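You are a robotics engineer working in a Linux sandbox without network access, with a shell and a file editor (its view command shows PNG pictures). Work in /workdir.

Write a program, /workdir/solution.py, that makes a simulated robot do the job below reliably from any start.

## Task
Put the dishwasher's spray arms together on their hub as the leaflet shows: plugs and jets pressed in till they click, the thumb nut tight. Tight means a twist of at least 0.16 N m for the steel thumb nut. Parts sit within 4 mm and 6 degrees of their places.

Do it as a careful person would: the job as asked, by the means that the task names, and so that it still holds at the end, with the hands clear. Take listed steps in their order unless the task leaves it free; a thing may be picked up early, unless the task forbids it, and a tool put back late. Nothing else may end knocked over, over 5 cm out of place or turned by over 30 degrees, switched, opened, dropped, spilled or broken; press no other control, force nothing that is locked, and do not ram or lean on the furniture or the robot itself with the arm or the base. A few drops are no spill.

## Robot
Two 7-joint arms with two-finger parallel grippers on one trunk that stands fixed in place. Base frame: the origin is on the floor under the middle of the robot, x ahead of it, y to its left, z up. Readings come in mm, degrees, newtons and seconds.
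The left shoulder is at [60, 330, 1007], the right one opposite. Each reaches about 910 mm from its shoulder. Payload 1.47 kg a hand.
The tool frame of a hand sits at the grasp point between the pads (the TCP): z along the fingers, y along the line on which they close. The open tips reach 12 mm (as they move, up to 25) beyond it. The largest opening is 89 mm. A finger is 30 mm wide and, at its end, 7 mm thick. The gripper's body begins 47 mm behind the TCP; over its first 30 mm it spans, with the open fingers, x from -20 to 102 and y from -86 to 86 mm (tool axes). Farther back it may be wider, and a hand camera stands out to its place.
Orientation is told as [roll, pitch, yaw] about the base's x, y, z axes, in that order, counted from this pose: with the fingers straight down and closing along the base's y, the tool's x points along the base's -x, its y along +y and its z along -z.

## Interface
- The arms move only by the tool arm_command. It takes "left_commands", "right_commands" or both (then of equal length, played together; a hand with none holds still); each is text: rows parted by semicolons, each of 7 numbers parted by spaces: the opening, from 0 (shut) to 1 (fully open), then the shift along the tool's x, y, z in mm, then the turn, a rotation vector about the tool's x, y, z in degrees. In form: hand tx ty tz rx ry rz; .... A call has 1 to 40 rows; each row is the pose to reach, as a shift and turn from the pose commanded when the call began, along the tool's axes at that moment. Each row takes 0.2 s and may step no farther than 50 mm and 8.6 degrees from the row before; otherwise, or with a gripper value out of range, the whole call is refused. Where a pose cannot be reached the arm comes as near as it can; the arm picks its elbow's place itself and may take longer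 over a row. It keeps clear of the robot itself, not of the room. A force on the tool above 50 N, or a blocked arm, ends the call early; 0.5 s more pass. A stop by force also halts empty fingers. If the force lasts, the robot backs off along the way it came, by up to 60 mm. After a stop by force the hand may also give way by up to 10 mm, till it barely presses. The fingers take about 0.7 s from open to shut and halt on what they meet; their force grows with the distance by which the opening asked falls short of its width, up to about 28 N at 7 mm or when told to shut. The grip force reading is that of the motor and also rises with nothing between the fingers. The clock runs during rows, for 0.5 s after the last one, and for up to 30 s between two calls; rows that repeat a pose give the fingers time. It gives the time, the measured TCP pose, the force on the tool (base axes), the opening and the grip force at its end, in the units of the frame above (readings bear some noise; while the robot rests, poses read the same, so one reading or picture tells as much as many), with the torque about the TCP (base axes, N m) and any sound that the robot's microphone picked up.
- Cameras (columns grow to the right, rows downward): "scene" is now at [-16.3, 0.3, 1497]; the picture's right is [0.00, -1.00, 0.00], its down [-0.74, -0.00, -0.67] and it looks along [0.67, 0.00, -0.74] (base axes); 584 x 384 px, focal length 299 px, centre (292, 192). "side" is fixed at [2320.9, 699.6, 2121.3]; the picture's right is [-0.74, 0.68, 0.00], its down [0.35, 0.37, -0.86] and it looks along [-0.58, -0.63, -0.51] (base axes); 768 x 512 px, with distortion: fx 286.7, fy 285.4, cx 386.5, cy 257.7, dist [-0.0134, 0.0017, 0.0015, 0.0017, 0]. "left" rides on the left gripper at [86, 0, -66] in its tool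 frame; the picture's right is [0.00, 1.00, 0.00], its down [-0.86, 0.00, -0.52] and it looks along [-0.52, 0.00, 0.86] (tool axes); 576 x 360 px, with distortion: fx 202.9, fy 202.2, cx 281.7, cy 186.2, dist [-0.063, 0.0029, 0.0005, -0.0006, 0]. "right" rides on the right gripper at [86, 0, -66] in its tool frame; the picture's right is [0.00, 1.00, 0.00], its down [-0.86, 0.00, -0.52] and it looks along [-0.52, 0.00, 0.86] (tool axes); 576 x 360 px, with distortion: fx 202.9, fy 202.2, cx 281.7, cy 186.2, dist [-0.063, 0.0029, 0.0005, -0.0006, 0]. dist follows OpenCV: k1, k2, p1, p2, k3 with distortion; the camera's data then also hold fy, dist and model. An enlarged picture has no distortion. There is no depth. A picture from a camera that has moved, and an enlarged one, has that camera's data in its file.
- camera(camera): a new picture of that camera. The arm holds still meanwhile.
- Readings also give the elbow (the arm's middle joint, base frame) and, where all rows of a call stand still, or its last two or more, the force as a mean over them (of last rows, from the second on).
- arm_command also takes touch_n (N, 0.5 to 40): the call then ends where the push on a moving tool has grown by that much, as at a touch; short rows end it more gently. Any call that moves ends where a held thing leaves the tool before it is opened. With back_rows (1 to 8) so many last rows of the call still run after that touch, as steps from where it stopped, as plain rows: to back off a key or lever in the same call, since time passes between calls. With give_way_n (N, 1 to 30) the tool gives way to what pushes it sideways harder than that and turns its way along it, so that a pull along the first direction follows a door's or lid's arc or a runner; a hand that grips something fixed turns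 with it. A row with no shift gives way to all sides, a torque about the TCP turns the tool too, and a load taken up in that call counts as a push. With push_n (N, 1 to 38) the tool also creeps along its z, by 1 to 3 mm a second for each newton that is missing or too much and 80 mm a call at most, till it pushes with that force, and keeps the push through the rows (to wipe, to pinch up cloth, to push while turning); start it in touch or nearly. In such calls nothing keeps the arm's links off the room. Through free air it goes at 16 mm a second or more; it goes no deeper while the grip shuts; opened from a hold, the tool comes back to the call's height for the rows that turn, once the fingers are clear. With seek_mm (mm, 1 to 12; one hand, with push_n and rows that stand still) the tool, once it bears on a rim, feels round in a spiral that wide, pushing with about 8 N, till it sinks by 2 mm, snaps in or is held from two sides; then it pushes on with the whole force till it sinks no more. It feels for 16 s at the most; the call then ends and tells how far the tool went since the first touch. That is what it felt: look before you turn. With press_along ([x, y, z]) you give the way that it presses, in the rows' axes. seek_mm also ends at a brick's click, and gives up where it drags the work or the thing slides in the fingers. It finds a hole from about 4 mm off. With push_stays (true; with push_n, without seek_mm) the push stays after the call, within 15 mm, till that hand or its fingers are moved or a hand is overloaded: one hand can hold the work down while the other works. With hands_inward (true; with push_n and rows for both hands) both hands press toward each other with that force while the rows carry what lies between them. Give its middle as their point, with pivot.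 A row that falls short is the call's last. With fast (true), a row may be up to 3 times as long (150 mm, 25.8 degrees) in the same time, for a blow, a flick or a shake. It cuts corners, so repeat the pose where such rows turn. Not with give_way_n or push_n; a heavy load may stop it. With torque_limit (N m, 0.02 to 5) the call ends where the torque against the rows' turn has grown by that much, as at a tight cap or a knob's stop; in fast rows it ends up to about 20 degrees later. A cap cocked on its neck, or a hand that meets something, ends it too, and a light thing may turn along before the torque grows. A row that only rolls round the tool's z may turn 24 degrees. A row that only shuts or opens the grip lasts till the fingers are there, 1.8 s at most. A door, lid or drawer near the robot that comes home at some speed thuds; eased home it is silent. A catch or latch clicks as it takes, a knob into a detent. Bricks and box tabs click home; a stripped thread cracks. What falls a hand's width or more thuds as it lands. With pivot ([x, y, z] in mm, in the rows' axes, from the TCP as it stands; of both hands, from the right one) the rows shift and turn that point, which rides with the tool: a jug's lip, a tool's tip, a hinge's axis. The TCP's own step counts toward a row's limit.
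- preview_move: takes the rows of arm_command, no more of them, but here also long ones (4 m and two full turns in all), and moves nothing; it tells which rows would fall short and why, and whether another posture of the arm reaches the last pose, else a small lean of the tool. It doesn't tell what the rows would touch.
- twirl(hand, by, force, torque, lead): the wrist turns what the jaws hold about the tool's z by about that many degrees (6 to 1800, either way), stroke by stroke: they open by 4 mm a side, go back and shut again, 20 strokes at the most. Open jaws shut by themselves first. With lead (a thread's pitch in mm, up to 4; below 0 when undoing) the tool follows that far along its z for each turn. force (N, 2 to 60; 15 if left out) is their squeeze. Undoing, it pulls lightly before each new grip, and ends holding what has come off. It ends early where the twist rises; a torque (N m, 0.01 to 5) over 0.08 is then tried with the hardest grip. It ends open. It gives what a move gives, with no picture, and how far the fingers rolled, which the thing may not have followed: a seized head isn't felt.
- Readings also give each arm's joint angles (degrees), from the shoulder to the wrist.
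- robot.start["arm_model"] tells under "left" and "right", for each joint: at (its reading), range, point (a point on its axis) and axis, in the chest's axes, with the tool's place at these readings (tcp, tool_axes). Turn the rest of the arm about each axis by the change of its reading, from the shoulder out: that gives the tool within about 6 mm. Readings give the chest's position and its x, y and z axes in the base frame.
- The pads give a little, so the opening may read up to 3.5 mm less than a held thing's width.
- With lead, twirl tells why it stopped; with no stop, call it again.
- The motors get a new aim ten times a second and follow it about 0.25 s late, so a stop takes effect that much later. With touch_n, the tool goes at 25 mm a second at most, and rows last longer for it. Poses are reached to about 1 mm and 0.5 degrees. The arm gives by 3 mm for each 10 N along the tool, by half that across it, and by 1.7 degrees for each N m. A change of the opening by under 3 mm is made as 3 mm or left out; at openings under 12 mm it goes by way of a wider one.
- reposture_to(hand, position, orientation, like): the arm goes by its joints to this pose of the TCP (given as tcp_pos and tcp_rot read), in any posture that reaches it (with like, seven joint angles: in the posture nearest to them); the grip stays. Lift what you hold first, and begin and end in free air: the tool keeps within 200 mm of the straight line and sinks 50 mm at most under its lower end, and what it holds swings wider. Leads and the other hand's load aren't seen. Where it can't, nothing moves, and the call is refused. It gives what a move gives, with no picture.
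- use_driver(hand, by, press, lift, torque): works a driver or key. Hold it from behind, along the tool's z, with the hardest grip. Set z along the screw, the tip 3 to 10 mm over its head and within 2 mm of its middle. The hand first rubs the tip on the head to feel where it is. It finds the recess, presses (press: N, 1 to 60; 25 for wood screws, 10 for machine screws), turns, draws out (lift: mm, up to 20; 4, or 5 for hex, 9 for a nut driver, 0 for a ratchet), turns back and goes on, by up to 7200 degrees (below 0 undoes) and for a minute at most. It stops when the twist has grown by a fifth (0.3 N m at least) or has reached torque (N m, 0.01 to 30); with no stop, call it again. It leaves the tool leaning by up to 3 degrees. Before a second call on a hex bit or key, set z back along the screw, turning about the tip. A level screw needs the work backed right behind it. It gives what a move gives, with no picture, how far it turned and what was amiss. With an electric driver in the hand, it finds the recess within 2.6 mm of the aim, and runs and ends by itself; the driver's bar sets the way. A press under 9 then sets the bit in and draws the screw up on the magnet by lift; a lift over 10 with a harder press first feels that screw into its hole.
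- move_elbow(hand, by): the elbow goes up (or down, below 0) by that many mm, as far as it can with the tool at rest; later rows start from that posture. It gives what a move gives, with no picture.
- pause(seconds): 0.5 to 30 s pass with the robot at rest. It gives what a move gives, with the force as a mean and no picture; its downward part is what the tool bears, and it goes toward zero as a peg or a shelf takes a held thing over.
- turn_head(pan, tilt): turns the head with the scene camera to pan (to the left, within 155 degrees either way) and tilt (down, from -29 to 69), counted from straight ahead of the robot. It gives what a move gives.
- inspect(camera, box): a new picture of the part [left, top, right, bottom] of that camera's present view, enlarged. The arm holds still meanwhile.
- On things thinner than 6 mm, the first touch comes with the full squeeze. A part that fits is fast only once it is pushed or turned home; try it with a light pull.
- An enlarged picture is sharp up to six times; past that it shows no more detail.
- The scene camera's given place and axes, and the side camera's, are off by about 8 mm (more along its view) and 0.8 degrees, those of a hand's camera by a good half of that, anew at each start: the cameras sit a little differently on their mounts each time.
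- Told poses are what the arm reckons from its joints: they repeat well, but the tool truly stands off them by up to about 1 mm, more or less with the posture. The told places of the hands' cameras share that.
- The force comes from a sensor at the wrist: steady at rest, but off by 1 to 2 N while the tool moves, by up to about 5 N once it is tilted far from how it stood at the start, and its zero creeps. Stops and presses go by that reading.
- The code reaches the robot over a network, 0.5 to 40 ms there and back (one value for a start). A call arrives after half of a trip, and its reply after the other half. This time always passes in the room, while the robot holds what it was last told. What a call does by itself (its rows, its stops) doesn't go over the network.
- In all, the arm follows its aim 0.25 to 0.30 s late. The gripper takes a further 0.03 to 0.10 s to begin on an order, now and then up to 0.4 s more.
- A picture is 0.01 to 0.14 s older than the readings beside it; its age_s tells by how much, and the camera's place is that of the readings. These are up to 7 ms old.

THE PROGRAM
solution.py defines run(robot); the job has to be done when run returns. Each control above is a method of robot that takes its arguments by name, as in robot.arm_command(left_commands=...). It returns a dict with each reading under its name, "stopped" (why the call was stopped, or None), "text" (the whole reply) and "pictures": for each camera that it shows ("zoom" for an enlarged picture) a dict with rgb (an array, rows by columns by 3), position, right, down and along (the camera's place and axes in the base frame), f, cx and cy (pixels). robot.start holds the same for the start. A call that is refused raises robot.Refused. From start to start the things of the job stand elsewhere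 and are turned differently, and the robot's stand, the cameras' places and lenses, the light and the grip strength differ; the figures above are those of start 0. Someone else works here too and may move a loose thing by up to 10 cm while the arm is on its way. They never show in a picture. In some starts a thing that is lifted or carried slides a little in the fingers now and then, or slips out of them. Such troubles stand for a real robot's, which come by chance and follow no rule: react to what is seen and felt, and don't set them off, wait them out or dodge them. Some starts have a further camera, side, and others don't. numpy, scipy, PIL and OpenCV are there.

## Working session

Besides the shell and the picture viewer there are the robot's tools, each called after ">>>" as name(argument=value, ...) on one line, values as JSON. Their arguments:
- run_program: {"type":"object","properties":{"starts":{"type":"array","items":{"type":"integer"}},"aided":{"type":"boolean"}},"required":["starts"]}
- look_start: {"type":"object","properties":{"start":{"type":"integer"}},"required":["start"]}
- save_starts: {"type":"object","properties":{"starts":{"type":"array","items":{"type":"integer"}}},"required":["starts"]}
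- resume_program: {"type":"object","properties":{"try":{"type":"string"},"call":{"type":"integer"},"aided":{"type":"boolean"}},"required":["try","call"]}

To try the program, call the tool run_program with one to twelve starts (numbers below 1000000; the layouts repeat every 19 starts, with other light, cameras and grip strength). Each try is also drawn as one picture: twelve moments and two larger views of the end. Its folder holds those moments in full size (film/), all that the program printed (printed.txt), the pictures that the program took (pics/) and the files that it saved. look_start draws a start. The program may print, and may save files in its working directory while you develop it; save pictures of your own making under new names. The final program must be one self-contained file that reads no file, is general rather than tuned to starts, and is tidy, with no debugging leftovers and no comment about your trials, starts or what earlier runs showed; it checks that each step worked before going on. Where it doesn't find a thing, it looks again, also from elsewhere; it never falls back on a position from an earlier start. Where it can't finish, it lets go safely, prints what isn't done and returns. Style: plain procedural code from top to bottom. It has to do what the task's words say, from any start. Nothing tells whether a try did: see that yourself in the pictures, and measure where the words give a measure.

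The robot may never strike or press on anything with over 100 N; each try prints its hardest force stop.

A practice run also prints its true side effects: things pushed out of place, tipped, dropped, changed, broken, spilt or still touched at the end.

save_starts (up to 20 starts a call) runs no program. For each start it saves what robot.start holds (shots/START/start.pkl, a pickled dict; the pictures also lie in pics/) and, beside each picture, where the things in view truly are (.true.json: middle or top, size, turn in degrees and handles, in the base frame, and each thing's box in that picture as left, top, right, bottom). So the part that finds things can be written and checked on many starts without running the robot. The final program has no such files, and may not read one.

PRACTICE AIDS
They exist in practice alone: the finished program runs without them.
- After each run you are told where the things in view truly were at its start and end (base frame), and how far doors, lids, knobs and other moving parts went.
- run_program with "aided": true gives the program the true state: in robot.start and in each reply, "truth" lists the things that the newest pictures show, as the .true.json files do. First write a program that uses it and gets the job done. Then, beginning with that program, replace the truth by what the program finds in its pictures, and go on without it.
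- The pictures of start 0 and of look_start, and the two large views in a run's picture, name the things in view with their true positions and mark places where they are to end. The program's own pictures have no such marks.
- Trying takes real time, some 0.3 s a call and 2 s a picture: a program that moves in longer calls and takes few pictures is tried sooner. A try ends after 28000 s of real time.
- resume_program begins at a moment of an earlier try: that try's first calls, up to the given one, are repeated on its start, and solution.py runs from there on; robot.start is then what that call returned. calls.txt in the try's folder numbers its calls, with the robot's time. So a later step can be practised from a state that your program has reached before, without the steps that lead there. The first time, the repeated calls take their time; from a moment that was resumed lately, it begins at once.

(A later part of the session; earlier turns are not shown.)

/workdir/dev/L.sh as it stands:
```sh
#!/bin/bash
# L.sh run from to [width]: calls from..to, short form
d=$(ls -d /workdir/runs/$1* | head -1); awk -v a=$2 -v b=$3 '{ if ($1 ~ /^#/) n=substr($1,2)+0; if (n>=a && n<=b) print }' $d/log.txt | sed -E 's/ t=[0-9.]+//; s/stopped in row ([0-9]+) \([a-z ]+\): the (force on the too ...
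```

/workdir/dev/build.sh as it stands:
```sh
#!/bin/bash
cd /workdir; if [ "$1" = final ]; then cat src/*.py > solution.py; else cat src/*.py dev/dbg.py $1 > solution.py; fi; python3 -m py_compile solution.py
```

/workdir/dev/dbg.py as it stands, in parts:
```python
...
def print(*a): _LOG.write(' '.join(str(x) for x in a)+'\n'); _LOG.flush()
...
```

>>> run_program(starts=[857933,285005,361737,226899,272175,222511,140651,326524,604995,269362,172537,602893])

```text
start 857933: the program ran to its end; ended at 833 s after 613 calls; force stops 0; side effects: none; picture: runs/064_start857933/film.png
truly, at the start (base frame, mm): spray arm hub middle [758.0, 145.0, 805.0], turned -91.0 degrees; bearing ring middle [595.0, -177.0, 750.0], turned -3.0 degrees; thick wash arm middle [606.0, 164.0, 763.0], turned -89.0 degrees; thin rinse arm middle [536.0, 162.0, 762.0], turned -89.0 degrees; end plug middle [657.0, -183.0, 761.0], turned -3.0 degrees; end plug middle [652.0, -252.0, 761.0], turned 177.0 degrees; blue rinse jet middle [719.0, -186.0, 758.0], turned -3.0 degrees; blue rinse jet middle [770.0, -259.0, 758.0], turned -3.0 degrees; yellow rinse jet middle [715.0, -256.0, 758.0], turned -3.0 degrees; yellow rinse jet middle [774.0, -190.0, 758.0], turned -3.0 degrees; steel thumb nut middle [590.0, -251.0, 753.0], turned -3.0 degrees; spray arm tray middle [572.0, 163.0, 747.0], turned -89.0 degrees; jet tray middle [687.0, -220.0, 747.0], turned -93.0 degrees
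truly, at the end (base frame, mm): spray arm hub middle [741.0, 89.0, 805.0], turned -92.0 degrees; bearing ring middle [741.0, 88.0, 781.0], turned 10.0 degrees; thick wash arm middle [741.0, 88.0, 806.0], turned -88.0 degrees; thin rinse arm middle [741.0, 88.0, 843.0], turned -87.0 degrees; end plug middle [733.0, 297.0, 806.0], turned -178.0 degrees; end plug middle [750.0, -120.0, 806.0], turned 2.0 degrees; blue rinse jet middle [731.0, 258.0, 859.0], turned 1.0 degrees; blue rinse jet middle [752.0, -82.0, 859.0], turned -18.0 degrees; yellow rinse jet middle [746.0, 8.0, 859.0], turned -14.0 degrees; yellow rinse jet middle [737.0, 168.0, 859.0], turned -7.0 degrees; steel thumb nut middle [741.0, 89.0, 871.0], turned -23.0 degrees; spray arm tray middle [572.0, 163.0, 747.0], turned -89.0 degrees; jet tray middle [688.0, -219.0, 747.0], turned -93.0 degrees

start 285005: the program ran to its end; ended at 882 s after 642 calls; force stops 0; side effects: none; picture: runs/064_start285005/film.png
truly, at the start (base frame, mm): spray arm hub middle [768.0, 110.0, 805.0], turned -97.0 degrees; bearing ring middle [595.0, -185.0, 750.0], turned 0.0 degrees; thick wash arm middle [606.0, 211.0, 763.0], turned -93.0 degrees; thin rinse arm middle [536.0, 214.0, 762.0], turned -93.0 degrees; end plug middle [657.0, -188.0, 761.0], turned -1.0 degrees; end plug middle [656.0, -257.0, 761.0], turned 180.0 degrees; blue rinse jet middle [720.0, -188.0, 758.0], turned 0.0 degrees; blue rinse jet middle [774.0, -258.0, 758.0], turned 0.0 degrees; yellow rinse jet middle [719.0, -258.0, 758.0], turned 0.0 degrees; yellow rinse jet middle [775.0, -188.0, 758.0], turned 0.0 degrees; steel thumb nut middle [594.0, -259.0, 753.0], turned 0.0 degrees; spray arm tray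 middle [572.0, 213.0, 747.0], turned -93.0 degrees; jet tray middle [690.0, -222.0, 747.0], turned -90.0 degrees
truly, at the end (base frame, mm): spray arm hub middle [747.0, 90.0, 805.0], turned -96.0 degrees; bearing ring middle [747.0, 89.0, 781.0], turned 6.0 degrees; thick wash arm middle [748.0, 89.0, 806.0], turned -92.0 degrees; thin rinse arm middle [748.0, 89.0, 843.0], turned -92.0 degrees; end plug middle [756.0, 298.0, 806.0], turned 178.0 degrees; end plug middle [740.0, -119.0, 806.0], turned -2.0 degrees; blue rinse jet middle [741.0, -81.0, 859.0], turned -28.0 degrees; blue rinse jet middle [754.0, 259.0, 859.0], turned 6.0 degrees; yellow rinse jet middle [751.0, 169.0, 859.0], turned -4.0 degrees; yellow rinse jet middle [745.0, 9.0, 859.0], turned -22.0 degrees; steel thumb nut middle [747.0, 90.0, 871.0], turned -19.0 degrees; spray arm tray middle [572.0, 213.0, 747.0], turned -93.0 degrees; jet tray middle [690.0, -222.0, 747.0], turned -90.0 degrees
the thumb nut: the nut slipped out of the fingers

start 361737: the program ran to its end; ended at 832 s after 625 calls; force stops 0; side effects: none; picture: runs/064_start361737/film.png
truly, at the start (base frame, mm): spray arm hub middle [764.0, 112.0, 805.0], turned -95.0 degrees; bearing ring middle [596.0, -144.0, 750.0], turned 1.0 degrees; thick wash arm middle [602.0, 234.0, 763.0], turned -87.0 degrees; thin rinse arm middle [532.0, 231.0, 762.0], turned -87.0 degrees; end plug middle [658.0, -146.0, 761.0], turned 0.0 degrees; end plug middle [659.0, -215.0, 761.0], turned -179.0 degrees; blue rinse jet middle [721.0, -145.0, 758.0], turned 1.0 degrees; blue rinse jet middle [777.0, -214.0, 758.0], turned 1.0 degrees; yellow rinse jet middle [722.0, -215.0, 758.0], turned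 1.0 degrees; yellow rinse jet middle [776.0, -144.0, 758.0], turned 1.0 degrees; steel thumb nut middle [597.0, -218.0, 753.0], turned 1.0 degrees; spray arm tray middle [568.0, 233.0, 747.0], turned -87.0 degrees; jet tray middle [692.0, -180.0, 747.0], turned -89.0 degrees
truly, at the end (base frame, mm): spray arm hub middle [744.0, 85.0, 805.0], turned -95.0 degrees; bearing ring middle [745.0, 85.0, 781.0], turned 13.0 degrees; thick wash arm middle [745.0, 85.0, 806.0], turned -87.0 degrees; thin rinse arm middle [745.0, 85.0, 843.0], turned -86.0 degrees; end plug middle [733.0, 293.0, 806.0], turned -177.0 degrees; end plug middle [757.0, -123.0, 806.0], turned 3.0 degrees; blue rinse jet middle [734.0, 255.0, 859.0], turned 1.0 degrees; blue rinse jet middle [756.0, -85.0, 859.0], turned -20.0 degrees; yellow rinse jet middle [740.0, 165.0, 859.0], turned -3.0 degrees; yellow rinse jet middle [750.0, 5.0, 859.0], turned -19.0 degrees; steel thumb nut middle [744.0, 85.0, 871.0], turned -26.0 degrees; spray arm tray middle [568.0, 233.0, 747.0], turned -87.0 degrees; jet tray middle [693.0, -181.0, 747.0], turned -90.0 degrees

start 226899: the program ran to its end; ended at 858 s after 632 calls; force stops 0; side effects: none; picture: runs/064_start226899/film.png
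truly, at the start (base frame, mm): spray arm hub middle [763.0, 133.0, 805.0], turned -91.0 degrees; bearing ring middle [539.0, -188.0, 750.0], turned -6.0 degrees; thick wash arm middle [615.0, 192.0, 763.0], turned -91.0 degrees; thin rinse arm middle [545.0, 193.0, 762.0], turned -91.0 degrees; end plug middle [600.0, -197.0, 761.0], turned -6.0 degrees; end plug middle [593.0, -265.0, 761.0], turned 174.0 degrees; blue rinse jet middle [663.0, -203.0, 758.0], turned -6.0 degrees; blue rinse jet middle [710.0, -278.0, 758.0], turned -6.0 degrees; yellow rinse jet middle [655.0, -273.0, 758.0], turned -6.0 degrees; yellow rinse jet middle [717.0, -209.0, 758.0], turned -6.0 degrees; steel thumb nut middle [531.0, -261.0, 753.0], turned -6.0 degrees; jet tray middle [629.0, -235.0, 747.0], turned -96.0 degrees; spray arm tray middle [581.0, 192.0, 747.0], turned -91.0 degrees
truly, at the end (base frame, mm): spray arm hub middle [746.0, 87.0, 805.0], turned -94.0 degrees; bearing ring middle [746.0, 86.0, 781.0], turned 3.0 degrees; thick wash arm middle [746.0, 87.0, 806.0], turned -91.0 degrees; thin rinse arm middle [746.0, 87.0, 843.0], turned -90.0 degrees; end plug middle [752.0, 295.0, 806.0], turned 179.0 degrees; end plug middle [741.0, -122.0, 806.0], turned -1.0 degrees; blue rinse jet middle [747.0, 257.0, 859.0], turned -5.0 degrees; blue rinse jet middle [745.0, -83.0, 859.0], turned -27.0 degrees; yellow rinse jet middle [747.0, 167.0, 859.0], turned -10.0 degrees; yellow rinse jet middle [746.0, 7.0, 859.0], turned -22.0 degrees; steel thumb nut middle [746.0, 87.0, 871.0], turned -26.0 degrees; jet tray middle [629.0, -234.0, 747.0], turned -96.0 degrees; spray arm tray middle [581.0, 192.0, 747.0], turned -91.0 degrees

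start 272175: the program ran to its end; ended at 827 s after 616 calls; force stops 0; side effects: none; picture: runs/064_start272175/film.png
truly, at the start (base frame, mm): spray arm hub middle [777.0, 122.0, 805.0], turned -91.0 degrees; bearing ring middle [600.0, -178.0, 750.0], turned -1.0 degrees; thick wash arm middle [592.0, 141.0, 763.0], turned -91.0 degrees; thin rinse arm middle [522.0, 143.0, 762.0], turned -91.0 degrees; end plug middle [662.0, -181.0, 761.0], turned -1.0 degrees; end plug middle [661.0, -250.0, 761.0], turned 179.0 degrees; blue rinse jet middle [725.0, -182.0, 758.0], turned -1.0 degrees; blue rinse jet middle [779.0, -254.0, 758.0], turned -1.0 degrees; yellow rinse jet middle [724.0, -252.0, 758.0], turned -1.0 degrees; steel thumb nut middle [599.0, -252.0, 753.0], turned -1.0 degrees; spray arm tray middle [558.0, 142.0, 747.0], turned -91.0 degrees
truly, at the end (base frame, mm): spray arm hub middle [736.0, 85.0, 805.0], turned -93.0 degrees; bearing ring middle [736.0, 85.0, 781.0], turned 14.0 degrees; thick wash arm middle [737.0, 85.0, 806.0], turned -91.0 degrees; thin rinse arm middle [737.0, 85.0, 843.0], turned -91.0 degrees; end plug middle [740.0, 294.0, 806.0], turned 179.0 degrees; end plug middle [734.0, -124.0, 806.0], turned -1.0 degrees; blue rinse jet middle [740.0, 255.0, 859.0], turned -2.0 degrees; blue rinse jet middle [734.0, -85.0, 859.0], turned -24.0 degrees; yellow rinse jet middle [739.0, 165.0, 859.0], turned -4.0 degrees; yellow rinse jet middle [736.0, 5.0, 859.0], turned -21.0 degrees; steel thumb nut middle [736.0, 85.0, 871.0], turned -30.0 degrees; spray arm tray middle [558.0, 142.0, 747.0], turned -91.0 degrees; jet tray middle [695.0, -217.0, 747.0], turned -91.0 degrees

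start 222511: the program ran to its end; ended at 865 s after 635 calls; force stops 0; side effects: none; picture: runs/064_start222511/film.png
truly, at the start (base frame, mm): spray arm hub middle [770.0, 124.0, 805.0], turned -95.0 degrees; bearing ring middle [549.0, -192.0, 750.0], turned 15.0 degrees; thick wash arm middle [606.0, 225.0, 763.0], turned -92.0 degrees; thin rinse arm middle [536.0, 228.0, 762.0], turned -92.0 degrees; end plug middle [609.0, -178.0, 761.0], turned 15.0 degrees; end plug middle [627.0, -245.0, 761.0], turned -165.0 degrees; blue rinse jet middle [670.0, -161.0, 758.0], turned 15.0 degrees; blue rinse jet middle [741.0, -214.0, 758.0], turned 15.0 degrees; yellow rinse jet middle [688.0, -228.0, 758.0], turned 15.0 degrees; yellow rinse jet middle [723.0, -147.0, 758.0], turned 15.0 degrees; steel thumb nut middle [568.0, -263.0, 753.0], turned 15.0 degrees; spray arm tray middle [572.0, 227.0, 747.0], turned -92.0 degrees
truly, at the end (base frame, mm): spray arm hub middle [739.0, 86.0, 805.0], turned -95.0 degrees; bearing ring middle [739.0, 86.0, 781.0], turned 27.0 degrees; thick wash arm middle [740.0, 86.0, 806.0], turned -92.0 degrees; thin rinse arm middle [740.0, 85.0, 843.0], turned -93.0 degrees; end plug middle [748.0, 294.0, 806.0], turned 178.0 degrees; end plug middle [731.0, -123.0, 806.0], turned -2.0 degrees; blue rinse jet middle [750.0, 255.0, 859.0], turned 10.0 degrees; blue rinse jet middle [729.0, -84.0, 859.0], turned -2.0 degrees; yellow rinse jet middle [745.0, 165.0, 859.0], turned 13.0 degrees; yellow rinse jet middle [735.0, 6.0, 859.0], turned -26.0 degrees; steel thumb nut middle [739.0, 86.0, 871.0], turned -2.0 degrees; spray arm tray middle [572.0, 227.0, 747.0], turned -92.0 degrees; jet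 tray middle [650.0, -202.0, 747.0], turned -75.0 degrees

start 140651: the program ran to its end; ended at 854 s after 619 calls; force stops 0; side effects: none; picture: runs/064_start140651/film.png
truly, at the start (base frame, mm): spray arm hub middle [765.0, 189.0, 805.0], turned -93.0 degrees; bearing ring middle [597.0, -190.0, 750.0], turned -6.0 degrees; thick wash arm middle [599.0, 200.0, 763.0], turned -88.0 degrees; thin rinse arm middle [529.0, 197.0, 762.0], turned -88.0 degrees; end plug middle [658.0, -199.0, 761.0], turned -6.0 degrees; end plug middle [651.0, -267.0, 761.0], turned 174.0 degrees; blue rinse jet middle [721.0, -205.0, 758.0], turned -6.0 degrees; blue rinse jet middle [768.0, -280.0, 758.0], turned -6.0 degrees; yellow rinse jet middle [714.0, -274.0, 758.0], turned -6.0 degrees; yellow rinse jet middle [776.0, -211.0, 758.0], turned -6.0 degrees; steel thumb nut middle [589.0, -263.0, 753.0], turned -6.0 degrees; spray arm tray middle [565.0, 198.0, 747.0], turned -88.0 degrees; jet tray middle [687.0, -237.0, 747.0], turned -96.0 degrees
truly, at the end (base frame, mm): spray arm hub middle [736.0, 89.0, 805.0], turned -89.0 degrees; bearing ring middle [736.0, 88.0, 781.0], turned 11.0 degrees; thick wash arm middle [737.0, 88.0, 806.0], turned -88.0 degrees; thin rinse arm middle [736.0, 88.0, 843.0], turned -87.0 degrees; end plug middle [728.0, 297.0, 806.0], turned -178.0 degrees; end plug middle [745.0, -120.0, 806.0], turned 2.0 degrees; blue rinse jet middle [726.0, 258.0, 859.0], turned 0.0 degrees; blue rinse jet middle [746.0, -82.0, 859.0], turned -20.0 degrees; yellow rinse jet middle [731.0, 168.0, 859.0], turned -7.0 degrees; yellow rinse jet middle [741.0, 8.0, 859.0], turned -18.0 degrees; steel thumb nut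 middle [736.0, 89.0, 871.0], turned -22.0 degrees; spray arm tray middle [565.0, 198.0, 747.0], turned -88.0 degrees; jet tray middle [688.0, -237.0, 747.0], turned -96.0 degrees

start 326524: the program ran to its end; ended at 873 s after 631 calls; force stops 1, the hardest at 50 N; side effects: none; picture: runs/064_start326524/film.png
truly, at the start (base frame, mm): spray arm hub middle [776.0, 40.0, 805.0], turned -94.0 degrees; bearing ring middle [527.0, -292.0, 750.0], turned 10.0 degrees; thick wash arm middle [611.0, 80.0, 763.0], turned -86.0 degrees; thin rinse arm middle [541.0, 75.0, 762.0], turned -86.0 degrees; end plug middle [589.0, -284.0, 761.0], turned 9.0 degrees; end plug middle [600.0, -352.0, 761.0], turned -170.0 degrees; blue rinse jet middle [650.0, -273.0, 758.0], turned 10.0 degrees; blue rinse jet middle [716.0, -333.0, 758.0], turned 10.0 degrees; yellow rinse jet middle [662.0, -342.0, 758.0], turned 10.0 degrees; yellow rinse jet middle [705.0, -264.0, 758.0], turned 10.0 degrees; steel thumb nut middle [539.0, -365.0, 753.0], turned 10.0 degrees; spray arm tray middle [577.0, 78.0, 747.0], turned -86.0 degrees; jet tray middle [627.0, -313.0, 747.0], turned -80.0 degrees
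truly, at the end (base frame, mm): spray arm hub middle [754.0, 87.0, 805.0], turned -100.0 degrees; bearing ring middle [755.0, 86.0, 781.0], turned 32.0 degrees; thick wash arm middle [755.0, 86.0, 806.0], turned -86.0 degrees; thin rinse arm middle [755.0, 86.0, 843.0], turned -87.0 degrees; end plug middle [740.0, 294.0, 806.0], turned -176.0 degrees; end plug middle [769.0, -122.0, 806.0], turned 4.0 degrees; blue rinse jet middle [747.0, 256.0, 859.0], turned 19.0 degrees; blue rinse jet middle [762.0, -83.0, 859.0], turned 0.0 degrees; yellow rinse jet middle [758.0, 6.0, 859.0], turned 8.0 degrees; yellow rinse jet middle [751.0, 166.0, 859.0], turned 12.0 degrees; steel thumb nut middle [754.0, 87.0, 871.0], turned 1.0 degrees; jet tray middle [627.0, -313.0, 747.0], turned -80.0 degrees; spray arm tray middle [577.0, 78.0, 747.0], turned -86.0 degrees

start 604995: the program ran to its end; ended at 1016 s after 684 calls; force stops 0; side effects: none; picture: runs/064_start604995/film.png
truly, at the start (base frame, mm): spray arm hub middle [765.0, 197.0, 805.0], turned -94.0 degrees; bearing ring middle [580.0, -202.0, 750.0], turned 0.0 degrees; thick wash arm middle [606.0, 161.0, 763.0], turned -90.0 degrees; thin rinse arm middle [536.0, 161.0, 762.0], turned -90.0 degrees; end plug middle [642.0, -204.0, 761.0], turned 0.0 degrees; end plug middle [642.0, -273.0, 761.0], turned -179.0 degrees; blue rinse jet middle [705.0, -203.0, 758.0], turned 0.0 degrees; blue rinse jet middle [760.0, -273.0, 758.0], turned 0.0 degrees; yellow rinse jet middle [705.0, -273.0, 758.0], turned 0.0 degrees; yellow rinse jet middle [760.0, -203.0, 758.0], turned 0.0 degrees; steel thumb nut middle [580.0, -276.0, 753.0], turned 0.0 degrees; spray arm tray middle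 [572.0, 161.0, 747.0], turned -90.0 degrees
truly, at the end (base frame, mm): spray arm hub middle [734.0, 84.0, 805.0], turned -95.0 degrees; bearing ring middle [734.0, 84.0, 781.0], turned 8.0 degrees; thick wash arm middle [735.0, 84.0, 806.0], turned -90.0 degrees; thin rinse arm middle [735.0, 84.0, 843.0], turned -89.0 degrees; end plug middle [734.0, 293.0, 806.0], turned -180.0 degrees; end plug middle [736.0, -125.0, 806.0], turned 0.0 degrees; blue rinse jet middle [731.0, 254.0, 859.0], turned 3.0 degrees; blue rinse jet middle [739.0, -86.0, 859.0], turned -17.0 degrees; yellow rinse jet middle [733.0, 164.0, 859.0], turned 1.0 degrees; yellow rinse jet middle [737.0, 4.0, 859.0], turned -19.0 degrees; steel thumb nut middle [734.0, 84.0, 871.0], turned -28.0 degrees; jet tray middle [675.0, -238.0, 747.0], turned -89.0 degrees; spray arm tray middle [572.0, 161.0, 747.0], turned -90.0 degrees

start 269362: the program ran to its end; ended at 843 s after 625 calls; force stops 0; side effects: none; picture: runs/064_start269362/film.png
truly, at the start (base frame, mm): spray arm hub middle [768.0, 185.0, 805.0], turned -98.0 degrees; bearing ring middle [604.0, -180.0, 750.0], turned -2.0 degrees; thick wash arm middle [600.0, 190.0, 763.0], turned -93.0 degrees; thin rinse arm middle [530.0, 193.0, 762.0], turned -93.0 degrees; end plug middle [666.0, -185.0, 761.0], turned -2.0 degrees; end plug middle [663.0, -254.0, 761.0], turned 178.0 degrees; blue rinse jet middle [729.0, -188.0, 758.0], turned -2.0 degrees; blue rinse jet middle [781.0, -260.0, 758.0], turned -2.0 degrees; yellow rinse jet middle [726.0, -258.0, 758.0], turned -2.0 degrees; yellow rinse jet middle [784.0, -190.0, 758.0], turned -2.0 degrees; steel thumb nut middle [601.0,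 -254.0, 753.0], turned -2.0 degrees; jet tray middle [698.0, -221.0, 747.0], turned -92.0 degrees; spray arm tray middle [566.0, 191.0, 747.0], turned -93.0 degrees
truly, at the end (base frame, mm): spray arm hub middle [730.0, 88.0, 805.0], turned -98.0 degrees; bearing ring middle [729.0, 88.0, 781.0], turned 14.0 degrees; thick wash arm middle [730.0, 88.0, 806.0], turned -92.0 degrees; thin rinse arm middle [730.0, 87.0, 843.0], turned -91.0 degrees; end plug middle [739.0, 296.0, 806.0], turned 178.0 degrees; end plug middle [722.0, -121.0, 806.0], turned -2.0 degrees; blue rinse jet middle [726.0, -83.0, 859.0], turned -29.0 degrees; blue rinse jet middle [734.0, 257.0, 859.0], turned 2.0 degrees; yellow rinse jet middle [732.0, 167.0, 859.0], turned -5.0 degrees; yellow rinse jet middle [728.0, 7.0, 859.0], turned -23.0 degrees; steel thumb nut middle [730.0, 88.0, 871.0], turned -21.0 degrees; spray arm tray middle [566.0, 191.0, 747.0], turned -93.0 degrees; jet tray middle [699.0, -221.0, 747.0], turned -92.0 degrees

start 172537: the program ran to its end; ended at 850 s after 621 calls; force stops 0; side effects: none; picture: runs/064_start172537/film.png
truly, at the start (base frame, mm): spray arm hub middle [763.0, 179.0, 805.0], turned -94.0 degrees; bearing ring middle [551.0, -183.0, 750.0], turned 1.0 degrees; thick wash arm middle [601.0, 184.0, 763.0], turned -93.0 degrees; thin rinse arm middle [531.0, 187.0, 762.0], turned -93.0 degrees; end plug middle [613.0, -184.0, 761.0], turned 1.0 degrees; end plug middle [613.0, -253.0, 761.0], turned -179.0 degrees; blue rinse jet middle [676.0, -183.0, 758.0], turned 1.0 degrees; blue rinse jet middle [731.0, -253.0, 758.0], turned 1.0 degrees; yellow rinse jet middle [676.0, -253.0, 758.0], turned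 1.0 degrees; yellow rinse jet middle [731.0, -183.0, 758.0], turned 1.0 degrees; steel thumb nut middle [551.0, -257.0, 753.0], turned 1.0 degrees; spray arm tray middle [567.0, 185.0, 747.0], turned -93.0 degrees; jet tray middle [646.0, -219.0, 747.0], turned -89.0 degrees
truly, at the end (base frame, mm): spray arm hub middle [730.0, 89.0, 805.0], turned -89.0 degrees; bearing ring middle [730.0, 89.0, 781.0], turned 12.0 degrees; thick wash arm middle [730.0, 89.0, 806.0], turned -92.0 degrees; thin rinse arm middle [730.0, 88.0, 843.0], turned -91.0 degrees; end plug middle [739.0, 297.0, 806.0], turned 178.0 degrees; end plug middle [722.0, -120.0, 806.0], turned -2.0 degrees; blue rinse jet middle [734.0, 258.0, 859.0], turned -3.0 degrees; blue rinse jet middle [726.0, -82.0, 859.0], turned -23.0 degrees; yellow rinse jet middle [728.0, 8.0, 859.0], turned -19.0 degrees; yellow rinse jet middle [732.0, 168.0, 859.0], turned -9.0 degrees; steel thumb nut middle [730.0, 89.0, 871.0], turned -18.0 degrees; spray arm tray middle [567.0, 185.0, 747.0], turned -93.0 degrees; jet tray middle [646.0, -219.0, 747.0], turned -89.0 degrees

start 602893: the program ran to its end; ended at 844 s after 634 calls; force stops 0; side effects: none; picture: runs/064_start602893/film.png
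truly, at the start (base frame, mm): spray arm hub middle [765.0, 196.0, 805.0], turned -99.0 degrees; bearing ring middle [526.0, -57.0, 750.0], turned -2.0 degrees; thick wash arm middle [597.0, 299.0, 763.0], turned -91.0 degrees; thin rinse arm middle [527.0, 301.0, 762.0], turned -91.0 degrees; end plug middle [588.0, -61.0, 761.0], turned -2.0 degrees; end plug middle [586.0, -130.0, 761.0], turned 179.0 degrees; blue rinse jet middle [651.0, -62.0, 758.0], turned -2.0 degrees; blue rinse jet middle [704.0, -134.0, 758.0], turned -2.0 degrees; yellow rinse jet middle [649.0, -132.0, 758.0], turned -2.0 degrees; yellow rinse jet middle [706.0, -64.0, 758.0], turned -2.0 degrees; steel thumb nut middle [524.0, -131.0, 753.0], turned -2.0 degrees; spray arm tray middle [563.0, 300.0, 747.0], turned -91.0 degrees; jet tray middle [620.0, -97.0, 747.0], turned -92.0 degrees
truly, at the end (base frame, mm): spray arm hub middle [728.0, 88.0, 805.0], turned -100.0 degrees; bearing ring middle [728.0, 88.0, 781.0], turned -1.0 degrees; thick wash arm middle [728.0, 88.0, 806.0], turned -90.0 degrees; thin rinse arm middle [728.0, 88.0, 843.0], turned -89.0 degrees; end plug middle [728.0, 297.0, 806.0], turned 180.0 degrees; end plug middle [728.0, -121.0, 806.0], turned 0.0 degrees; blue rinse jet middle [730.0, -82.0, 859.0], turned -38.0 degrees; blue rinse jet middle [726.0, 258.0, 859.0], turned -3.0 degrees; yellow rinse jet middle [727.0, 168.0, 859.0], turned -12.0 degrees; yellow rinse jet middle [729.0, 8.0, 859.0], turned -28.0 degrees; steel thumb nut middle [728.0, 88.0, 871.0], turned -38.0 degrees; spray arm tray middle [563.0, 300.0, 747.0], turned -91.0 degrees; jet tray middle [621.0, -97.0, 747.0], turned -92.0 degrees
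the thumb nut: the nut is not where it was
```

```bash
cd /workdir && cat > /tmp/seg.py <<'EOF'
import sys,re
for d in sys.argv[1:]:
    L=[l.split() for l in open(f'runs/{d}/calls.txt') if re.match(r'\d+ ',l)]
    print(d,len(L))
    s=''
    t0=0
    for l in L:
        n,t,c=int(l[0]),float(l[1]),l[3]
        if n>=int(480): s+=f"{n}:{c[0]}{t-t0:.1f} "
        t0=t
    print(s)
EOF
python3 /tmp/seg.py 064_start604995 064_start326524; head -5 runs/064_start326524/calls.txt; grep -v -E "^[0-9]+ [0-9.]+ s [a-z_]+$" runs/064_start326524/calls.txt | head
```

```text
064_start604995 682
480:a1.1 481:a1.0 482:a0.9 483:a1.2 484:a3.5 485:a1.4 486:a0.9 487:a1.0 488:a3.4 489:a1.2 490:a3.9 491:a1.4 492:a3.4 493:a1.0 494:a4.0 495:a1.4 496:a3.4 497:a0.9 498:a4.0 499:a1.4 500:a3.4 501:a1.2 502:a4.0 503:a1.4 504:a3.3 505:a1.4 506:a4.0 507:a1.4 508:a3.4 509:a1.2 510:a3.9 511:a1.4 512:a3.4 513:a1.6 514:a3.9 515:a1.4 516:a3.4 517:a1.2 518:a4.0 519:a1.4 520:a3.3 521:a1.0 522:a4.0 523:a1.4 524:a3.4 525:a1.2 526:a3.9 527:a1.9 528:a3.4 529:a0.9 530:a4.0 531:a1.8 532:a3.4 533:a1.2 534:a4.0 535:a1.4 536:a3.5 537:a1.0 538:a4.0 539:a1.8 540:a3.4 541:a1.2 542:a4.0 543:a1.4 544:a3.3 545:a1.6 546:a3.9 547:a1.4 548:a3.4 549:a1.2 550:a4.0 551:a1.4 552:a3.4 553:a1.1 554:a4.0 555:a1.4 556:a3.4 557:a1.2 558:a4.0 559:a1.4 560:a3.3 561:a1.6 562:a4.0 563:a1.8 564:a3.4 565:a1.5 566:a4.0 567:a1.4 568:a3.3 569:a1.2 570:a4.0 571:a1.4 572:a3.4 573:a1.2 574:a3.9 575:a1.4 576:a3.4 577:a1.2 578:a4.0 579:a1.8 580:a3.4 581:a1.2 582:a3.9 583:a1.9 584:a3.3 585:a1.0 586:a4.0 587:a1.8 588:a3.4 589:a1.2 590:a4.8 591:a1.4 592:a3.3 593:a1.2 594:a4.0 595:a1.8 596:a3.4 597:a1.2 598:a4.4 599:a1.8 600:a3.5 601:a1.1 602:a4.4 603:a1.4 604:a3.4 605:a1.2 606:a5.6 607:a1.4 608:a3.3 609:a1.2 610:a4.9 611:a1.4 612:a2.6 613:a1.2 614:a1.2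 615:a1.2 616:a1.1 617:a1.2 618:a1.2 619:a1.2 620:a1.2 621:a1.1 622:a1.2 623:a1.2 624:a1.2 625:a1.1 626:a1.2 627:a1.2 628:a1.2 629:a1.2 630:a1.0 631:a2.5 632:a1.2 633:a4.0 634:a1.8 635:a3.4 636:a1.2 637:a4.8 638:a1.6 639:a3.3 640:a1.2 641:a4.4 642:a1.8 643:a3.4 644:a1.9 645:a4.0 646:a1.4 647:a3.4 648:a1.2 649:a1.7 650:a1.0 651:a1.2 652:a1.2 653:a1.2 654:a1.1 655:a1.2 656:a1.0 657:a1.2 658:r2.3 659:r1.2 660:r1.2 661:r2.0 662:r1.5 663:a1.7 664:i0.1 665:i0.1 666:i0.1 667:r2.8 668:a1.2 669:a3.6 670:a0.9 671:a4.8 672:a1.0 673:a2.0 674:a1.2 675:r1.6 676:r2.1 677:a1.0 678:i0.0 679:i0.1 680:i0.1 681:r2.1 682:r1.2 
064_start326524 631
480:r1.9 481:a1.0 482:i0.0 483:i0.1 484:a1.6 485:a1.0 486:i0.0 487:a1.0 488:a1.0 489:a1.0 490:a1.3 491:a3.6 492:a1.6 493:a1.3 494:a1.0 495:a3.4 496:a0.9 497:a4.0 498:a1.0 499:a3.4 500:a1.5 501:a4.0 502:a0.9 503:a3.4 504:a1.2 505:a4.0 506:a0.9 507:a3.4 508:a1.2 509:a4.0 510:a0.9 511:a3.4 512:a1.5 513:a4.0 514:a1.0 515:a3.3 516:a1.4 517:a4.0 518:a1.0 519:a3.4 520:a1.1 521:a4.0 522:a1.4 523:a3.4 524:a1.5 525:a4.0 526:a0.9 527:a3.4 528:a1.2 529:a4.0 530:a0.9 531:a3.4 532:a1.2 533:a4.0 534:a1.3 535:a3.4 536:a1.2 537:a4.0 538:a1.8 539:a3.4 540:a1.5 541:a4.0 542:a0.9 543:a3.4 544:a1.5 545:a4.0 546:a1.0 547:a3.3 548:a1.2 549:a4.0 550:a1.0 551:a3.3 552:a1.0 553:a4.0 554:a1.2 555:a3.3 556:a1.2 557:a4.0 558:a1.0 559:a3.3 560:a1.0 561:a4.0 562:a1.0 563:a3.3 564:a1.0 565:a4.0 566:a1.0 567:a3.3 568:a1.0 569:a4.0 570:a0.9 571:a3.4 572:a1.2 573:a4.0 574:a0.9 575:a3.4 576:a1.2 577:a4.0 578:a0.9 579:a3.4 580:a1.2 581:a4.0 582:a0.9 583:a3.4 584:a1.5 585:a2.5 586:a0.9 587:a1.4 588:a1.5 589:a1.2 590:a1.2 591:a1.1 592:a1.2 593:a1.0 594:a1.2 595:r2.3 596:r1.3 597:r1.1 598:r1.2 599:r1.2 600:a1.0 601:i0.0 602:i0.1 603:i0.1 604:r3.2 605:a1.2 606:a3.6 607:a1.0 608:a4.3 609:a1.0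 610:a2.0 611:a1.2 612:r1.5 613:r2.1 614:a0.9 615:i0.1 616:i0.0 617:i0.1 618:r3.1 619:a0.9 620:a3.7 621:a1.0 622:a1.6 623:a0.9 624:a2.0 625:r2.6 626:a1.0 627:i0.0 628:i0.1 629:i0.0 630:r2.0 631:r1.2 
1 3.6 s reposture_to
2 7.3 s reposture_to
3 8.6 s reposture_to
4 9.8 s reposture_to
5 10.8 s arm_command
```

```bash
cd /workdir && dev/build.sh
```

```text
(no output)
```

>>> run_program(starts=[604995,326524], aided=true)

```text
start 604995: the program ran to its end; ended at 868 s after 625 calls; force stops 0; side effects: none; picture: runs/065_start604995/film.png
truly, at the start (base frame, mm): spray arm hub middle [765.0, 197.0, 805.0], turned -94.0 degrees; bearing ring middle [580.0, -202.0, 750.0], turned 0.0 degrees; thick wash arm middle [606.0, 161.0, 763.0], turned -90.0 degrees; thin rinse arm middle [536.0, 161.0, 762.0], turned -90.0 degrees; end plug middle [642.0, -204.0, 761.0], turned 0.0 degrees; end plug middle [642.0, -273.0, 761.0], turned -179.0 degrees; blue rinse jet middle [705.0, -203.0, 758.0], turned 0.0 degrees; blue rinse jet middle [760.0, -273.0, 758.0], turned 0.0 degrees; yellow rinse jet middle [705.0, -273.0, 758.0], turned 0.0 degrees; yellow rinse jet middle [760.0, -203.0, 758.0], turned 0.0 degrees; steel thumb nut middle [580.0, -276.0, 753.0], turned 0.0 degrees; spray arm tray middle [572.0, 161.0, 747.0], turned -90.0 degrees
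truly, at the end (base frame, mm): spray arm hub middle [733.0, 90.0, 805.0], turned -91.0 degrees; bearing ring middle [734.0, 89.0, 781.0], turned 16.0 degrees; thick wash arm middle [734.0, 90.0, 806.0], turned -90.0 degrees; thin rinse arm middle [734.0, 89.0, 843.0], turned -88.0 degrees; end plug middle [732.0, 299.0, 806.0], turned -180.0 degrees; end plug middle [736.0, -119.0, 806.0], turned 0.0 degrees; blue rinse jet middle [728.0, 259.0, 859.0], turned 1.0 degrees; blue rinse jet middle [739.0, -80.0, 859.0], turned -17.0 degrees; yellow rinse jet middle [731.0, 169.0, 859.0], turned -6.0 degrees; yellow rinse jet middle [736.0, 9.0, 859.0], turned -17.0 degrees; steel thumb nut middle [733.0, 90.0, 871.0], turned -16.0 degrees; jet tray middle [675.0, -238.0, 747.0], turned -90.0 degrees; spray arm tray middle [572.0, 161.0, 747.0], turned -90.0 degrees

start 326524: the program ran to its end; ended at 883 s after 629 calls; force stops 0; side effects: none; picture: runs/065_start326524/film.png
truly, at the start (base frame, mm): spray arm hub middle [776.0, 40.0, 805.0], turned -94.0 degrees; bearing ring middle [527.0, -292.0, 750.0], turned 10.0 degrees; thick wash arm middle [611.0, 80.0, 763.0], turned -86.0 degrees; thin rinse arm middle [541.0, 75.0, 762.0], turned -86.0 degrees; end plug middle [589.0, -284.0, 761.0], turned 9.0 degrees; end plug middle [600.0, -352.0, 761.0], turned -170.0 degrees; blue rinse jet middle [650.0, -273.0, 758.0], turned 10.0 degrees; blue rinse jet middle [716.0, -333.0, 758.0], turned 10.0 degrees; yellow rinse jet middle [662.0, -342.0, 758.0], turned 10.0 degrees; yellow rinse jet middle [705.0, -264.0, 758.0], turned 10.0 degrees; steel thumb nut middle [539.0, -365.0, 753.0], turned 10.0 degrees; spray arm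 tray middle [577.0, 78.0, 747.0], turned -86.0 degrees; jet tray middle [627.0, -313.0, 747.0], turned -80.0 degrees
truly, at the end (base frame, mm): spray arm hub middle [752.0, 88.0, 805.0], turned -100.0 degrees; bearing ring middle [752.0, 88.0, 781.0], turned 35.0 degrees; thick wash arm middle [752.0, 87.0, 806.0], turned -86.0 degrees; thin rinse arm middle [752.0, 88.0, 843.0], turned -87.0 degrees; end plug middle [737.0, 296.0, 806.0], turned -176.0 degrees; end plug middle [768.0, -121.0, 806.0], turned 4.0 degrees; blue rinse jet middle [743.0, 258.0, 859.0], turned 22.0 degrees; blue rinse jet middle [762.0, -82.0, 859.0], turned 2.0 degrees; yellow rinse jet middle [757.0, 8.0, 859.0], turned 9.0 degrees; yellow rinse jet middle [748.0, 168.0, 859.0], turned 12.0 degrees; steel thumb nut middle [752.0, 88.0, 871.0], turned 3.0 degrees; jet tray middle [627.0, -313.0, 747.0], turned -80.0 degrees; spray arm tray middle [577.0, 78.0, 747.0], turned -86.0 degrees
```

```bash
cd /workdir && cp bak/final_063.py solution.py; grep -E "^==" runs/065_start604995/log.txt; grep -E "^==|passed its limit" runs/065_start326524/log.txt | cut -c1-330
```

```text
== getting ready # 0 cpu 0
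== checking the right camera # 2 cpu 0
== checking the left camera # 23 cpu 1
== the bearing ring # 46 cpu 3
== the thick arm # 109 cpu 5
== the plugs # 152 cpu 7
== the thin arm # 250 cpu 10
== the right blue jet # 291 cpu 13
== the left blue jet # 330 cpu 14
== the right yellow jet # 372 cpu 15
== the left yellow jet # 411 cpu 16
== the thumb nut # 452 cpu 18
== lining the arms up # 600 cpu 19
== clearing the hands # 623 cpu 20
== end # 625 cpu 20
== getting ready # 0 cpu 0
== checking the right camera # 2 cpu 0
== checking the left camera # 23 cpu 1
== the bearing ring # 46 cpu 3
== the thick arm # 115 cpu 5
== the plugs # 158 cpu 7
== the thin arm # 260 cpu 11
== the right blue jet # 301 cpu 13
== the left blue jet # 340 cpu 14
== the right yellow jet # 381 cpu 15
== the left yellow jet # 421 cpu 17
== the thumb nut # 461 cpu 18
== lining the arms up # 592 cpu 19
== clearing the hands # 627 cpu 21
== end # 629 cpu 21
```

```bash
cd /workdir && cat > /tmp/al.py <<'EOF'
import sys,re,difflib
def load(d):
    L=[l.split() for l in open(f'runs/{d}/calls.txt') if re.match(r'\d+ ',l)]
    o=[];t0=0
    for l in L:
        t=float(l[1]); o.append((int(l[0]),l[3][0],round(t-t0,1))); t0=t
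    return o
A,B=load(sys.argv[1]),load(sys.argv[2])
sm=difflib.SequenceMatcher(None,[a[1] for a in A],[b[1] for b in B],autojunk=False)
f=lambda S:' '.join(f'{n}:{c}{t}' for n,c,t in S)
for tag,i,j,k,l in sm.get_opcodes():
    if tag!='equal': print(tag,'|',f(A[max(i-3,0):j+2]),'|',f(B[max(k-3,0):l+2]))
    else:
        for a,b in zip(A[i:j],B[k:l]):
            if abs(a[2]-b[2])>0.75 and a[0]<500: print('  dt',a,b)
EOF
python3 /tmp/al.py 064_start326524 065_start326524 | cut -c1-300; echo; python3 /tmp/al.py 064_start604995 065_start604995 | cut -c1-200 | tail -12
```

```text
  dt (27, 'r', 1.4) (27, 'r', 2.3)
  dt (28, 'a', 1.0) (28, 'a', 1.8)
  dt (71, 'a', 3.0) (71, 'a', 1.0)
insert | 69:a0.9 70:a1.2 71:a3.0 72:i0.0 73:i0.1 | 69:a1.0 70:a1.0 71:a1.0 72:a1.1 73:a3.0 74:i0.0 75:i0.1
  dt (74, 'r', 1.3) (76, 'r', 2.1)
  dt (75, 'r', 1.1) (77, 'r', 1.9)
insert | 81:r1.5 82:a1.0 83:i0.0 84:a1.2 85:i0.0 | 83:r1.6 84:a1.0 85:i0.0 86:r1.2 87:a1.0 88:i0.0
  dt (108, 'r', 1.2) (111, 'r', 2.0)
  dt (115, 'r', 1.5) (118, 'r', 2.3)
  dt (116, 'a', 1.0) (119, 'a', 2.4)
delete | 123:a1.0 124:i0.0 125:i0.1 126:r1.0 127:a1.0 128:i0.0 | 126:a0.9 127:i0.1 128:i0.0 129:a1.4 130:i0.0
  dt (158, 'r', 1.2) (160, 'r', 2.0)
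  dt (178, 'r', 2.1) (180, 'r', 1.2)
  dt (228, 'r', 2.4) (230, 'r', 1.5)
  dt (229, 'r', 1.6) (231, 'r', 2.4)
  dt (237, 'r', 1.6) (239, 'r', 2.5)
  dt (301, 'r', 1.2) (303, 'r', 2.0)
  dt (303, 'a', 1.0) (305, 'a', 1.8)
delete | 337:a4.0 338:a1.0 339:a1.3 340:a0.8 341:r1.6 342:r2.1 | 339:a4.1 340:a1.3 341:a1.0 342:r1.5 343:r1.5
  dt (343, 'a', 1.8) (344, 'a', 1.0)
insert | 347:r1.2 348:a1.5 349:i0.0 350:a1.5 351:i0.0 | 348:r1.2 349:a1.0 350:i0.0 351:r1.2 352:a1.0 353:i0.0
  dt (360, 'r', 1.4) (362, 'r', 2.3)
  dt (364, 'a', 1.0) (366, 'a', 1.8)
  dt (381, 'r', 2.5) (383, 'r', 1.7)
  dt (382, 'r', 1.2) (384, 'r', 2.0)
  dt (383, 'a', 1.0) (385, 'a', 1.8)
  dt (387, 'r', 1.9) (389, 'r', 1.1)
delete | 387:r1.9 388:a1.0 389:i0.0 390:r1.3 391:a1.0 392:i0.0 | 389:r1.1 390:a1.5 391:i0.0 392:a1.4 393:i0.1
  dt (400, 'r', 1.2) (401, 'r', 2.2)
  dt (402, 'a', 0.9) (403, 'a', 1.8)
  dt (422, 'r', 2.3) (423, 'r', 1.5)
  dt (427, 'r', 2.3) (428, 'r', 1.5)
  dt (439, 'a', 2.7) (440, 'a', 1.9)
  dt (463, 'r', 2.0) (464, 'r', 1.2)
  dt (467, 'r', 2.2) (468, 'r', 1.4)
  dt (468, 'r', 2.4) (469, 'r', 1.5)
  dt (479, 'r', 2.3) (480, 'r', 3.5)
  dt (485, 'a', 1.0) (486, 'a', 1.8)
  dt (494, 'a', 1.0) (495, 'a', 1.8)
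delete | 589:a1.2 590:a1.2 591:a1.1 592:a1.2 593:a1.0 594:a1.2 595:r2.3 596:r1.3 | 590:a1.2 591:a1.0 592:a1.1 593:r1.6 594:r1.4

  dt (350, 'a', 2.7) (350, 'a', 1.9)
insert | 363:a1.4 364:a1.0 365:i0.0 366:a1.3 367:a1.0 | 363:a1.4 364:a1.0 365:i0.0 366:a1.3 367:a0.9 368:a1.0
  dt (368, 'a', 0.9) (369, 'a', 2.1)
  dt (369, 'a', 2.0) (370, 'a', 4.1)
  dt (370, 'a', 4.2) (371, 'a', 1.0)
  dt (373, 'r', 1.6) (374, 'r', 2.4)
  dt (375, 'a', 0.9) (376, 'a', 1.8)
  dt (414, 'a', 1.8) (415, 'a', 1.0)
  dt (432, 'r', 1.3) (433, 'r', 2.1)
  dt (433, 'a', 1.0) (434, 'a', 1.8)
insert | 459:r1.4 460:a1.0 461:i0.0 462:a1.3 463:i0.0 | 460:r1.4 461:a1.0 462:i0.0 463:r1.1 464:a1.0 465:i0.0
delete | 477:a1.6 478:a1.0 479:i0.0 480:a1.1 481:a1.0 482:a0.9 483:a1.2 484:a3.5 485:a1.4 486:a0.9 487:a1.0 488:a3.4 489:a1.2 490:a3.9 491:a1.4 492:a3.4 493:a1.0 494:a4.0 495:a1.4 496:a3.4 497:a0.9 49
```

```bash
cd /workdir && T=1 dev/L.sh 065_start604995 470 600 130 | awk 'NR<22 || (NR%4==0) || NR>118' | cut -c1-130
```

```text
  #471 r p=573.9 -275.8 927.7 r=-0.2 40.1 -174.3 F=-0.5 0.5 -0.5 T=-0.09 -0.03 -0.03 w=33.7 
  #472 reposture_to REFUSED it found no way there; nothing moved
  #473 r p=574 -275.7 927.2 r=-0.2 40.1 -174.3 F=-0.6 0.7 -0.8 T=-0.09 -0.07 -0.06 w=33.7 move_elbow right hand out of reach, appr
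  #474 reposture_to REFUSED it found no way there; nothing moved
  #475 r p=574 -275.7 927.3 r=-0.2 40.1 -174.3 F=-0.3 0.7 -0.6 T=-0.09 -0.02 -0.05 w=33.7 move_elbow right hand out of reach, appr
  #476 r p=640.9 -117.2 928 r=-0.2 40.4 -146.1 F=-0.7 0.8 -0.5 T=-0.13 -0.09 -0.11 w=33.7 
  #477 r p=708 40.7 929.6 r=-0.1 40.8 -118.4 F=-0.2 0.5 -0.5 T=-0.1 -0.06 -0.06 w=33.7 reposture_to 
  #478 r p=708 40.9 929.4 r=-0.1 40.7 -117.9 F=-0.3 0.7 -0.4 T=-0.14 -0.05 -0.08 w=33.7 
> 124 see_hub right q=[0.58, 0.56] True [733.3  89.9 738.1] err=[ 0.3 -0.1 -2.4] tyaw=-91.0 tilt=0
  #481 r p=731.5 83.6 926 r=-0.5 41 -118.2 F=-0.4 0.5 -1 T=-0.06 -0.1 -0.09 w=33.7 
  #482 r p=731.2 84.6 914.5 r=-0.1 40.7 -117.9 F=-0.3 0.9 -0.7 T=-0.13 -0.07 -0.08 w=33.7 
> 125 see_held right q=[0.71, 0.72, 0.6] nut mid=[-11.8  -0.5  22.8] pitch=41.0 err=[-0.5  0.1 -3.5] tyaw=57.0 tilt=1
  #484 r p=730.1 84.4 909.5 r=-0.5 41 -118.7 F=-0.6 0.7 -0.6 T=-0.11 -0.1 -0.11 w=33.7 
  #485 r p=731.3 83.4 906.1 r=0 41.3 -117.8 F=-0.6 0.6 -0.7 T=-0.08 -0.09 -0.11 w=33.7 
  #486 r p=731.5 84.7 903 r=-0.1 40.6 -118.4 F=-0.6 0.6 -0.2 T=-0.13 -0.08 -0.1 w=33.7 
  #487 r p=730.5 84.6 899.5 r=-0.2 40.5 -118.4 F=-0.3 0.9 0 T=-0.15 -0.01 -0.05 w=33.7 STOP4 force on the tool changed
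  #488 r p=727.2 90.3 899.1 r=-0.2 41.1 171.7 F=2.3 2.4 1.3 T=-0.16 -0.12 -0.05 w=33.7 
  #489 r p=727.3 90.3 899.1 r=-0.3 40.8 171.6 F=0.3 2.1 0.6 T=-0.33 0.06 -0.05 w=33.7 STOP5 force on the tool changed
  #490 r p=727.3 90.3 899.1 r=-0.3 40.8 171.7 F=-0.8 1.5 -0.6 T=-0.16 0.02 -0.07 w=33.7 STOP4 force on the tool changed
  #491 r p=727.3 90.3 899.3 r=-0.3 40.8 171.7 F=-0.5 1.1 0.6 T=-0.14 -0.01 -0.08 w=48.1 
  #492 r p=730.8 85 898.5 r=-0.2 40.2 -108.3 F=0 0.8 0.3 T=-0.12 -0.05 -0.06 w=48.1 
  #495 r p=727.7 90.3 898 r=-0.1 40.4 172.2 F=0 1 0.4 T=-0.12 0.03 -0.07 w=48.1 
  #499 r p=727.2 90.3 898.5 r=-0.4 40.2 171.3 F=-0.3 0.9 0.6 T=-0.11 0.02 -0.06 w=48.5 
  #503 r p=728.3 90.2 898.1 r=0.2 40 172 F=-0.7 1.1 0.4 T=-0.14 -0.05 -0.07 w=48.1 
  #507 r p=727.3 91.9 897.7 r=-0.1 39.8 172 F=-0.5 0.9 0.2 T=-0.12 -0.04 -0.05 w=48.1 
  #511 r p=729 90.2 897.3 r=-0.1 39.9 172.1 F=-0.5 0.9 0.2 T=-0.13 -0.05 -0.06 w=48.5 
  #515 r p=729.2 90.7 897.7 r=-0.3 40.1 171.7 F=-0.4 1.1 0.5 T=-0.15 -0.01 -0.08 w=48.1 
  #519 r p=728.9 90.2 896.4 r=0.1 40.1 171.8 F=-0.6 0.9 0.5 T=-0.12 -0.03 -0.05 w=48.1 
  #523 r p=729.6 90 896.5 r=-0.2 39.8 171.9 F=-0.4 0.9 0.3 T=-0.12 -0.03 -0.05 w=47.7 
  #527 r p=727.5 91.6 896.4 r=0 40.1 172 F=0.1 0.9 0.4 T=-0.12 0.04 -0.07 w=47.7 
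  #531 r p=727.5 90.4 895.9 r=0 39.8 171.9 F=-0.5 0.9 0.1 T=-0.13 -0.07 -0.07 w=48.5 
  #535 r p=726.7 90.8 896.1 r=-0.2 40.1 171.7 F=-0.6 0.9 0.2 T=-0.12 -0.06 -0.06 w=47.7 
  #539 r p=728.2 90.2 895.6 r=-0.1 39.9 172.2 F=-0.5 1.2 0.5 T=-0.14 -0.02 -0.09 w=47.7 
  #543 r p=728.6 91.2 894.5 r=0.3 39.9 171.9 F=-0.8 1 0.3 T=-0.13 -0.07 -0.07 w=48.1 
  #547 r p=727.2 91.3 895.5 r=0.3 39.6 172.3 F=-0.4 1.1 0.4 T=-0.14 -0.02 -0.08 w=48.1 
  #551 r p=727.8 90.4 894.8 r=0 40.3 171.9 F=-0.8 1.3 0.4 T=-0.16 -0.06 -0.09 w=47.7 
  #555 r p=728.4 90.4 894.2 r=0.3 40.1 172 F=-0.3 0.9 0 T=-0.12 -0.04 -0.06 w=48.5 
  #559 r p=727.5 91.4 893.7 r=0.3 40 172.1 F=-0.5 1.5 0.1 T=-0.2 -0.05 -0.13 w=48.1 
  #563 r p=727.4 91 893.6 r=0 40.2 172 F=-0.3 1.2 0.1 T=-0.15 -0.05 -0.09 w=48.5 
  #567 r p=728.3 90.3 893.8 r=0.1 40 172.2 F=-0.8 1.2 0.3 T=-0.15 -0.08 -0.09 w=48.5 
  #571 r p=727.9 90.9 893.5 r=0.4 40.4 171.9 F=-0.5 0.7 0.3 T=-0.1 -0.03 -0.04 w=48.1 
  #575 r p=728.8 90.1 893 r=-0.3 40.2 171.9 F=-0.7 1 0.5 T=-0.13 -0.04 -0.07 w=48.5 
  #579 r p=728.4 90.9 892.4 r=0 39.8 172 F=-0.6 0.9 0.3 T=-0.12 -0.06 -0.06 w=48.1 
  #583 r p=728.5 85.8 892.8 r=0.3 40.1 -141.9 F=-0.2 1.2 0.1 T=-0.15 -0.05 -0.11 w=48.5 
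  #587 r p=728.9 85.4 892.7 r=0.2 40.1 -135.7 F=-0.3 -1.3 0.1 T=-0.14 -0.07 0.06 w=33.7 
  #590 r p=728.6 85.8 892.7 r=0.2 39.9 -140.2 F=0 0 0.3 T=-0.14 -0.03 0.07 w=33.3 
  #591 r p=728.3 85.7 892.7 r=0.3 39.8 -141.5 F=-0.9 -1.6 0.5 T=-0.18 0 0.11 w=32.9 
  #592 r p=728.1 85.8 892.7 r=0.3 39.7 -142.8 F=-0.1 -1.5 0.1 T=-0.16 0 0.16 w=32.9 
  #593 r p=728 85.9 892.7 r=0.2 39.8 -144.5 F=-0.5 -1.5 0.6 T=-0.33 -0.06 0.14 w=32.9 
  #594 r p=727.9 86.1 892.7 r=0.3 39.8 -146.1 F=-0.6 -1.5 0.4 T=-0.21 -0.03 0.11 w=32.9 
  #595 r p=727.8 86.2 892.7 r=0.4 39.8 -147.3 F=-0.6 -1.6 0.1 T=-0.14 -0.07 0.16 w=32.9 
  #596 r p=727.8 86.7 892.5 r=0.4 39.8 -148.6 F=-0.7 -1.8 0.4 T=-0.18 -0.08 0.17 w=32.9 
  #597 r p=727.8 86.8 892.5 r=0.2 39.9 -150.4 F=-0.2 -1.3 0.5 T=-0.35 -0.02 0.1 w=32.9 
  #598 r p=728.1 87.2 892.4 r=0.4 39.9 -151.8 F=0.7 -1.7 0.6 T=-0.14 -0.04 0.28 w=32.9 
  #599 r p=727.7 87.4 892.6 r=0.1 40 -152.6 F=-0.3 1 0.1 T=-0.13 -0.05 -0.11 w=48.5 
  #600 r p=728 87.3 942.2 r=0.1 40 -152.5 F=-0.5 1.1 -0.2 T=-0.12 -0.09 -0.12 w=48.5 
== lining the arms up # 600 cpu 19
```

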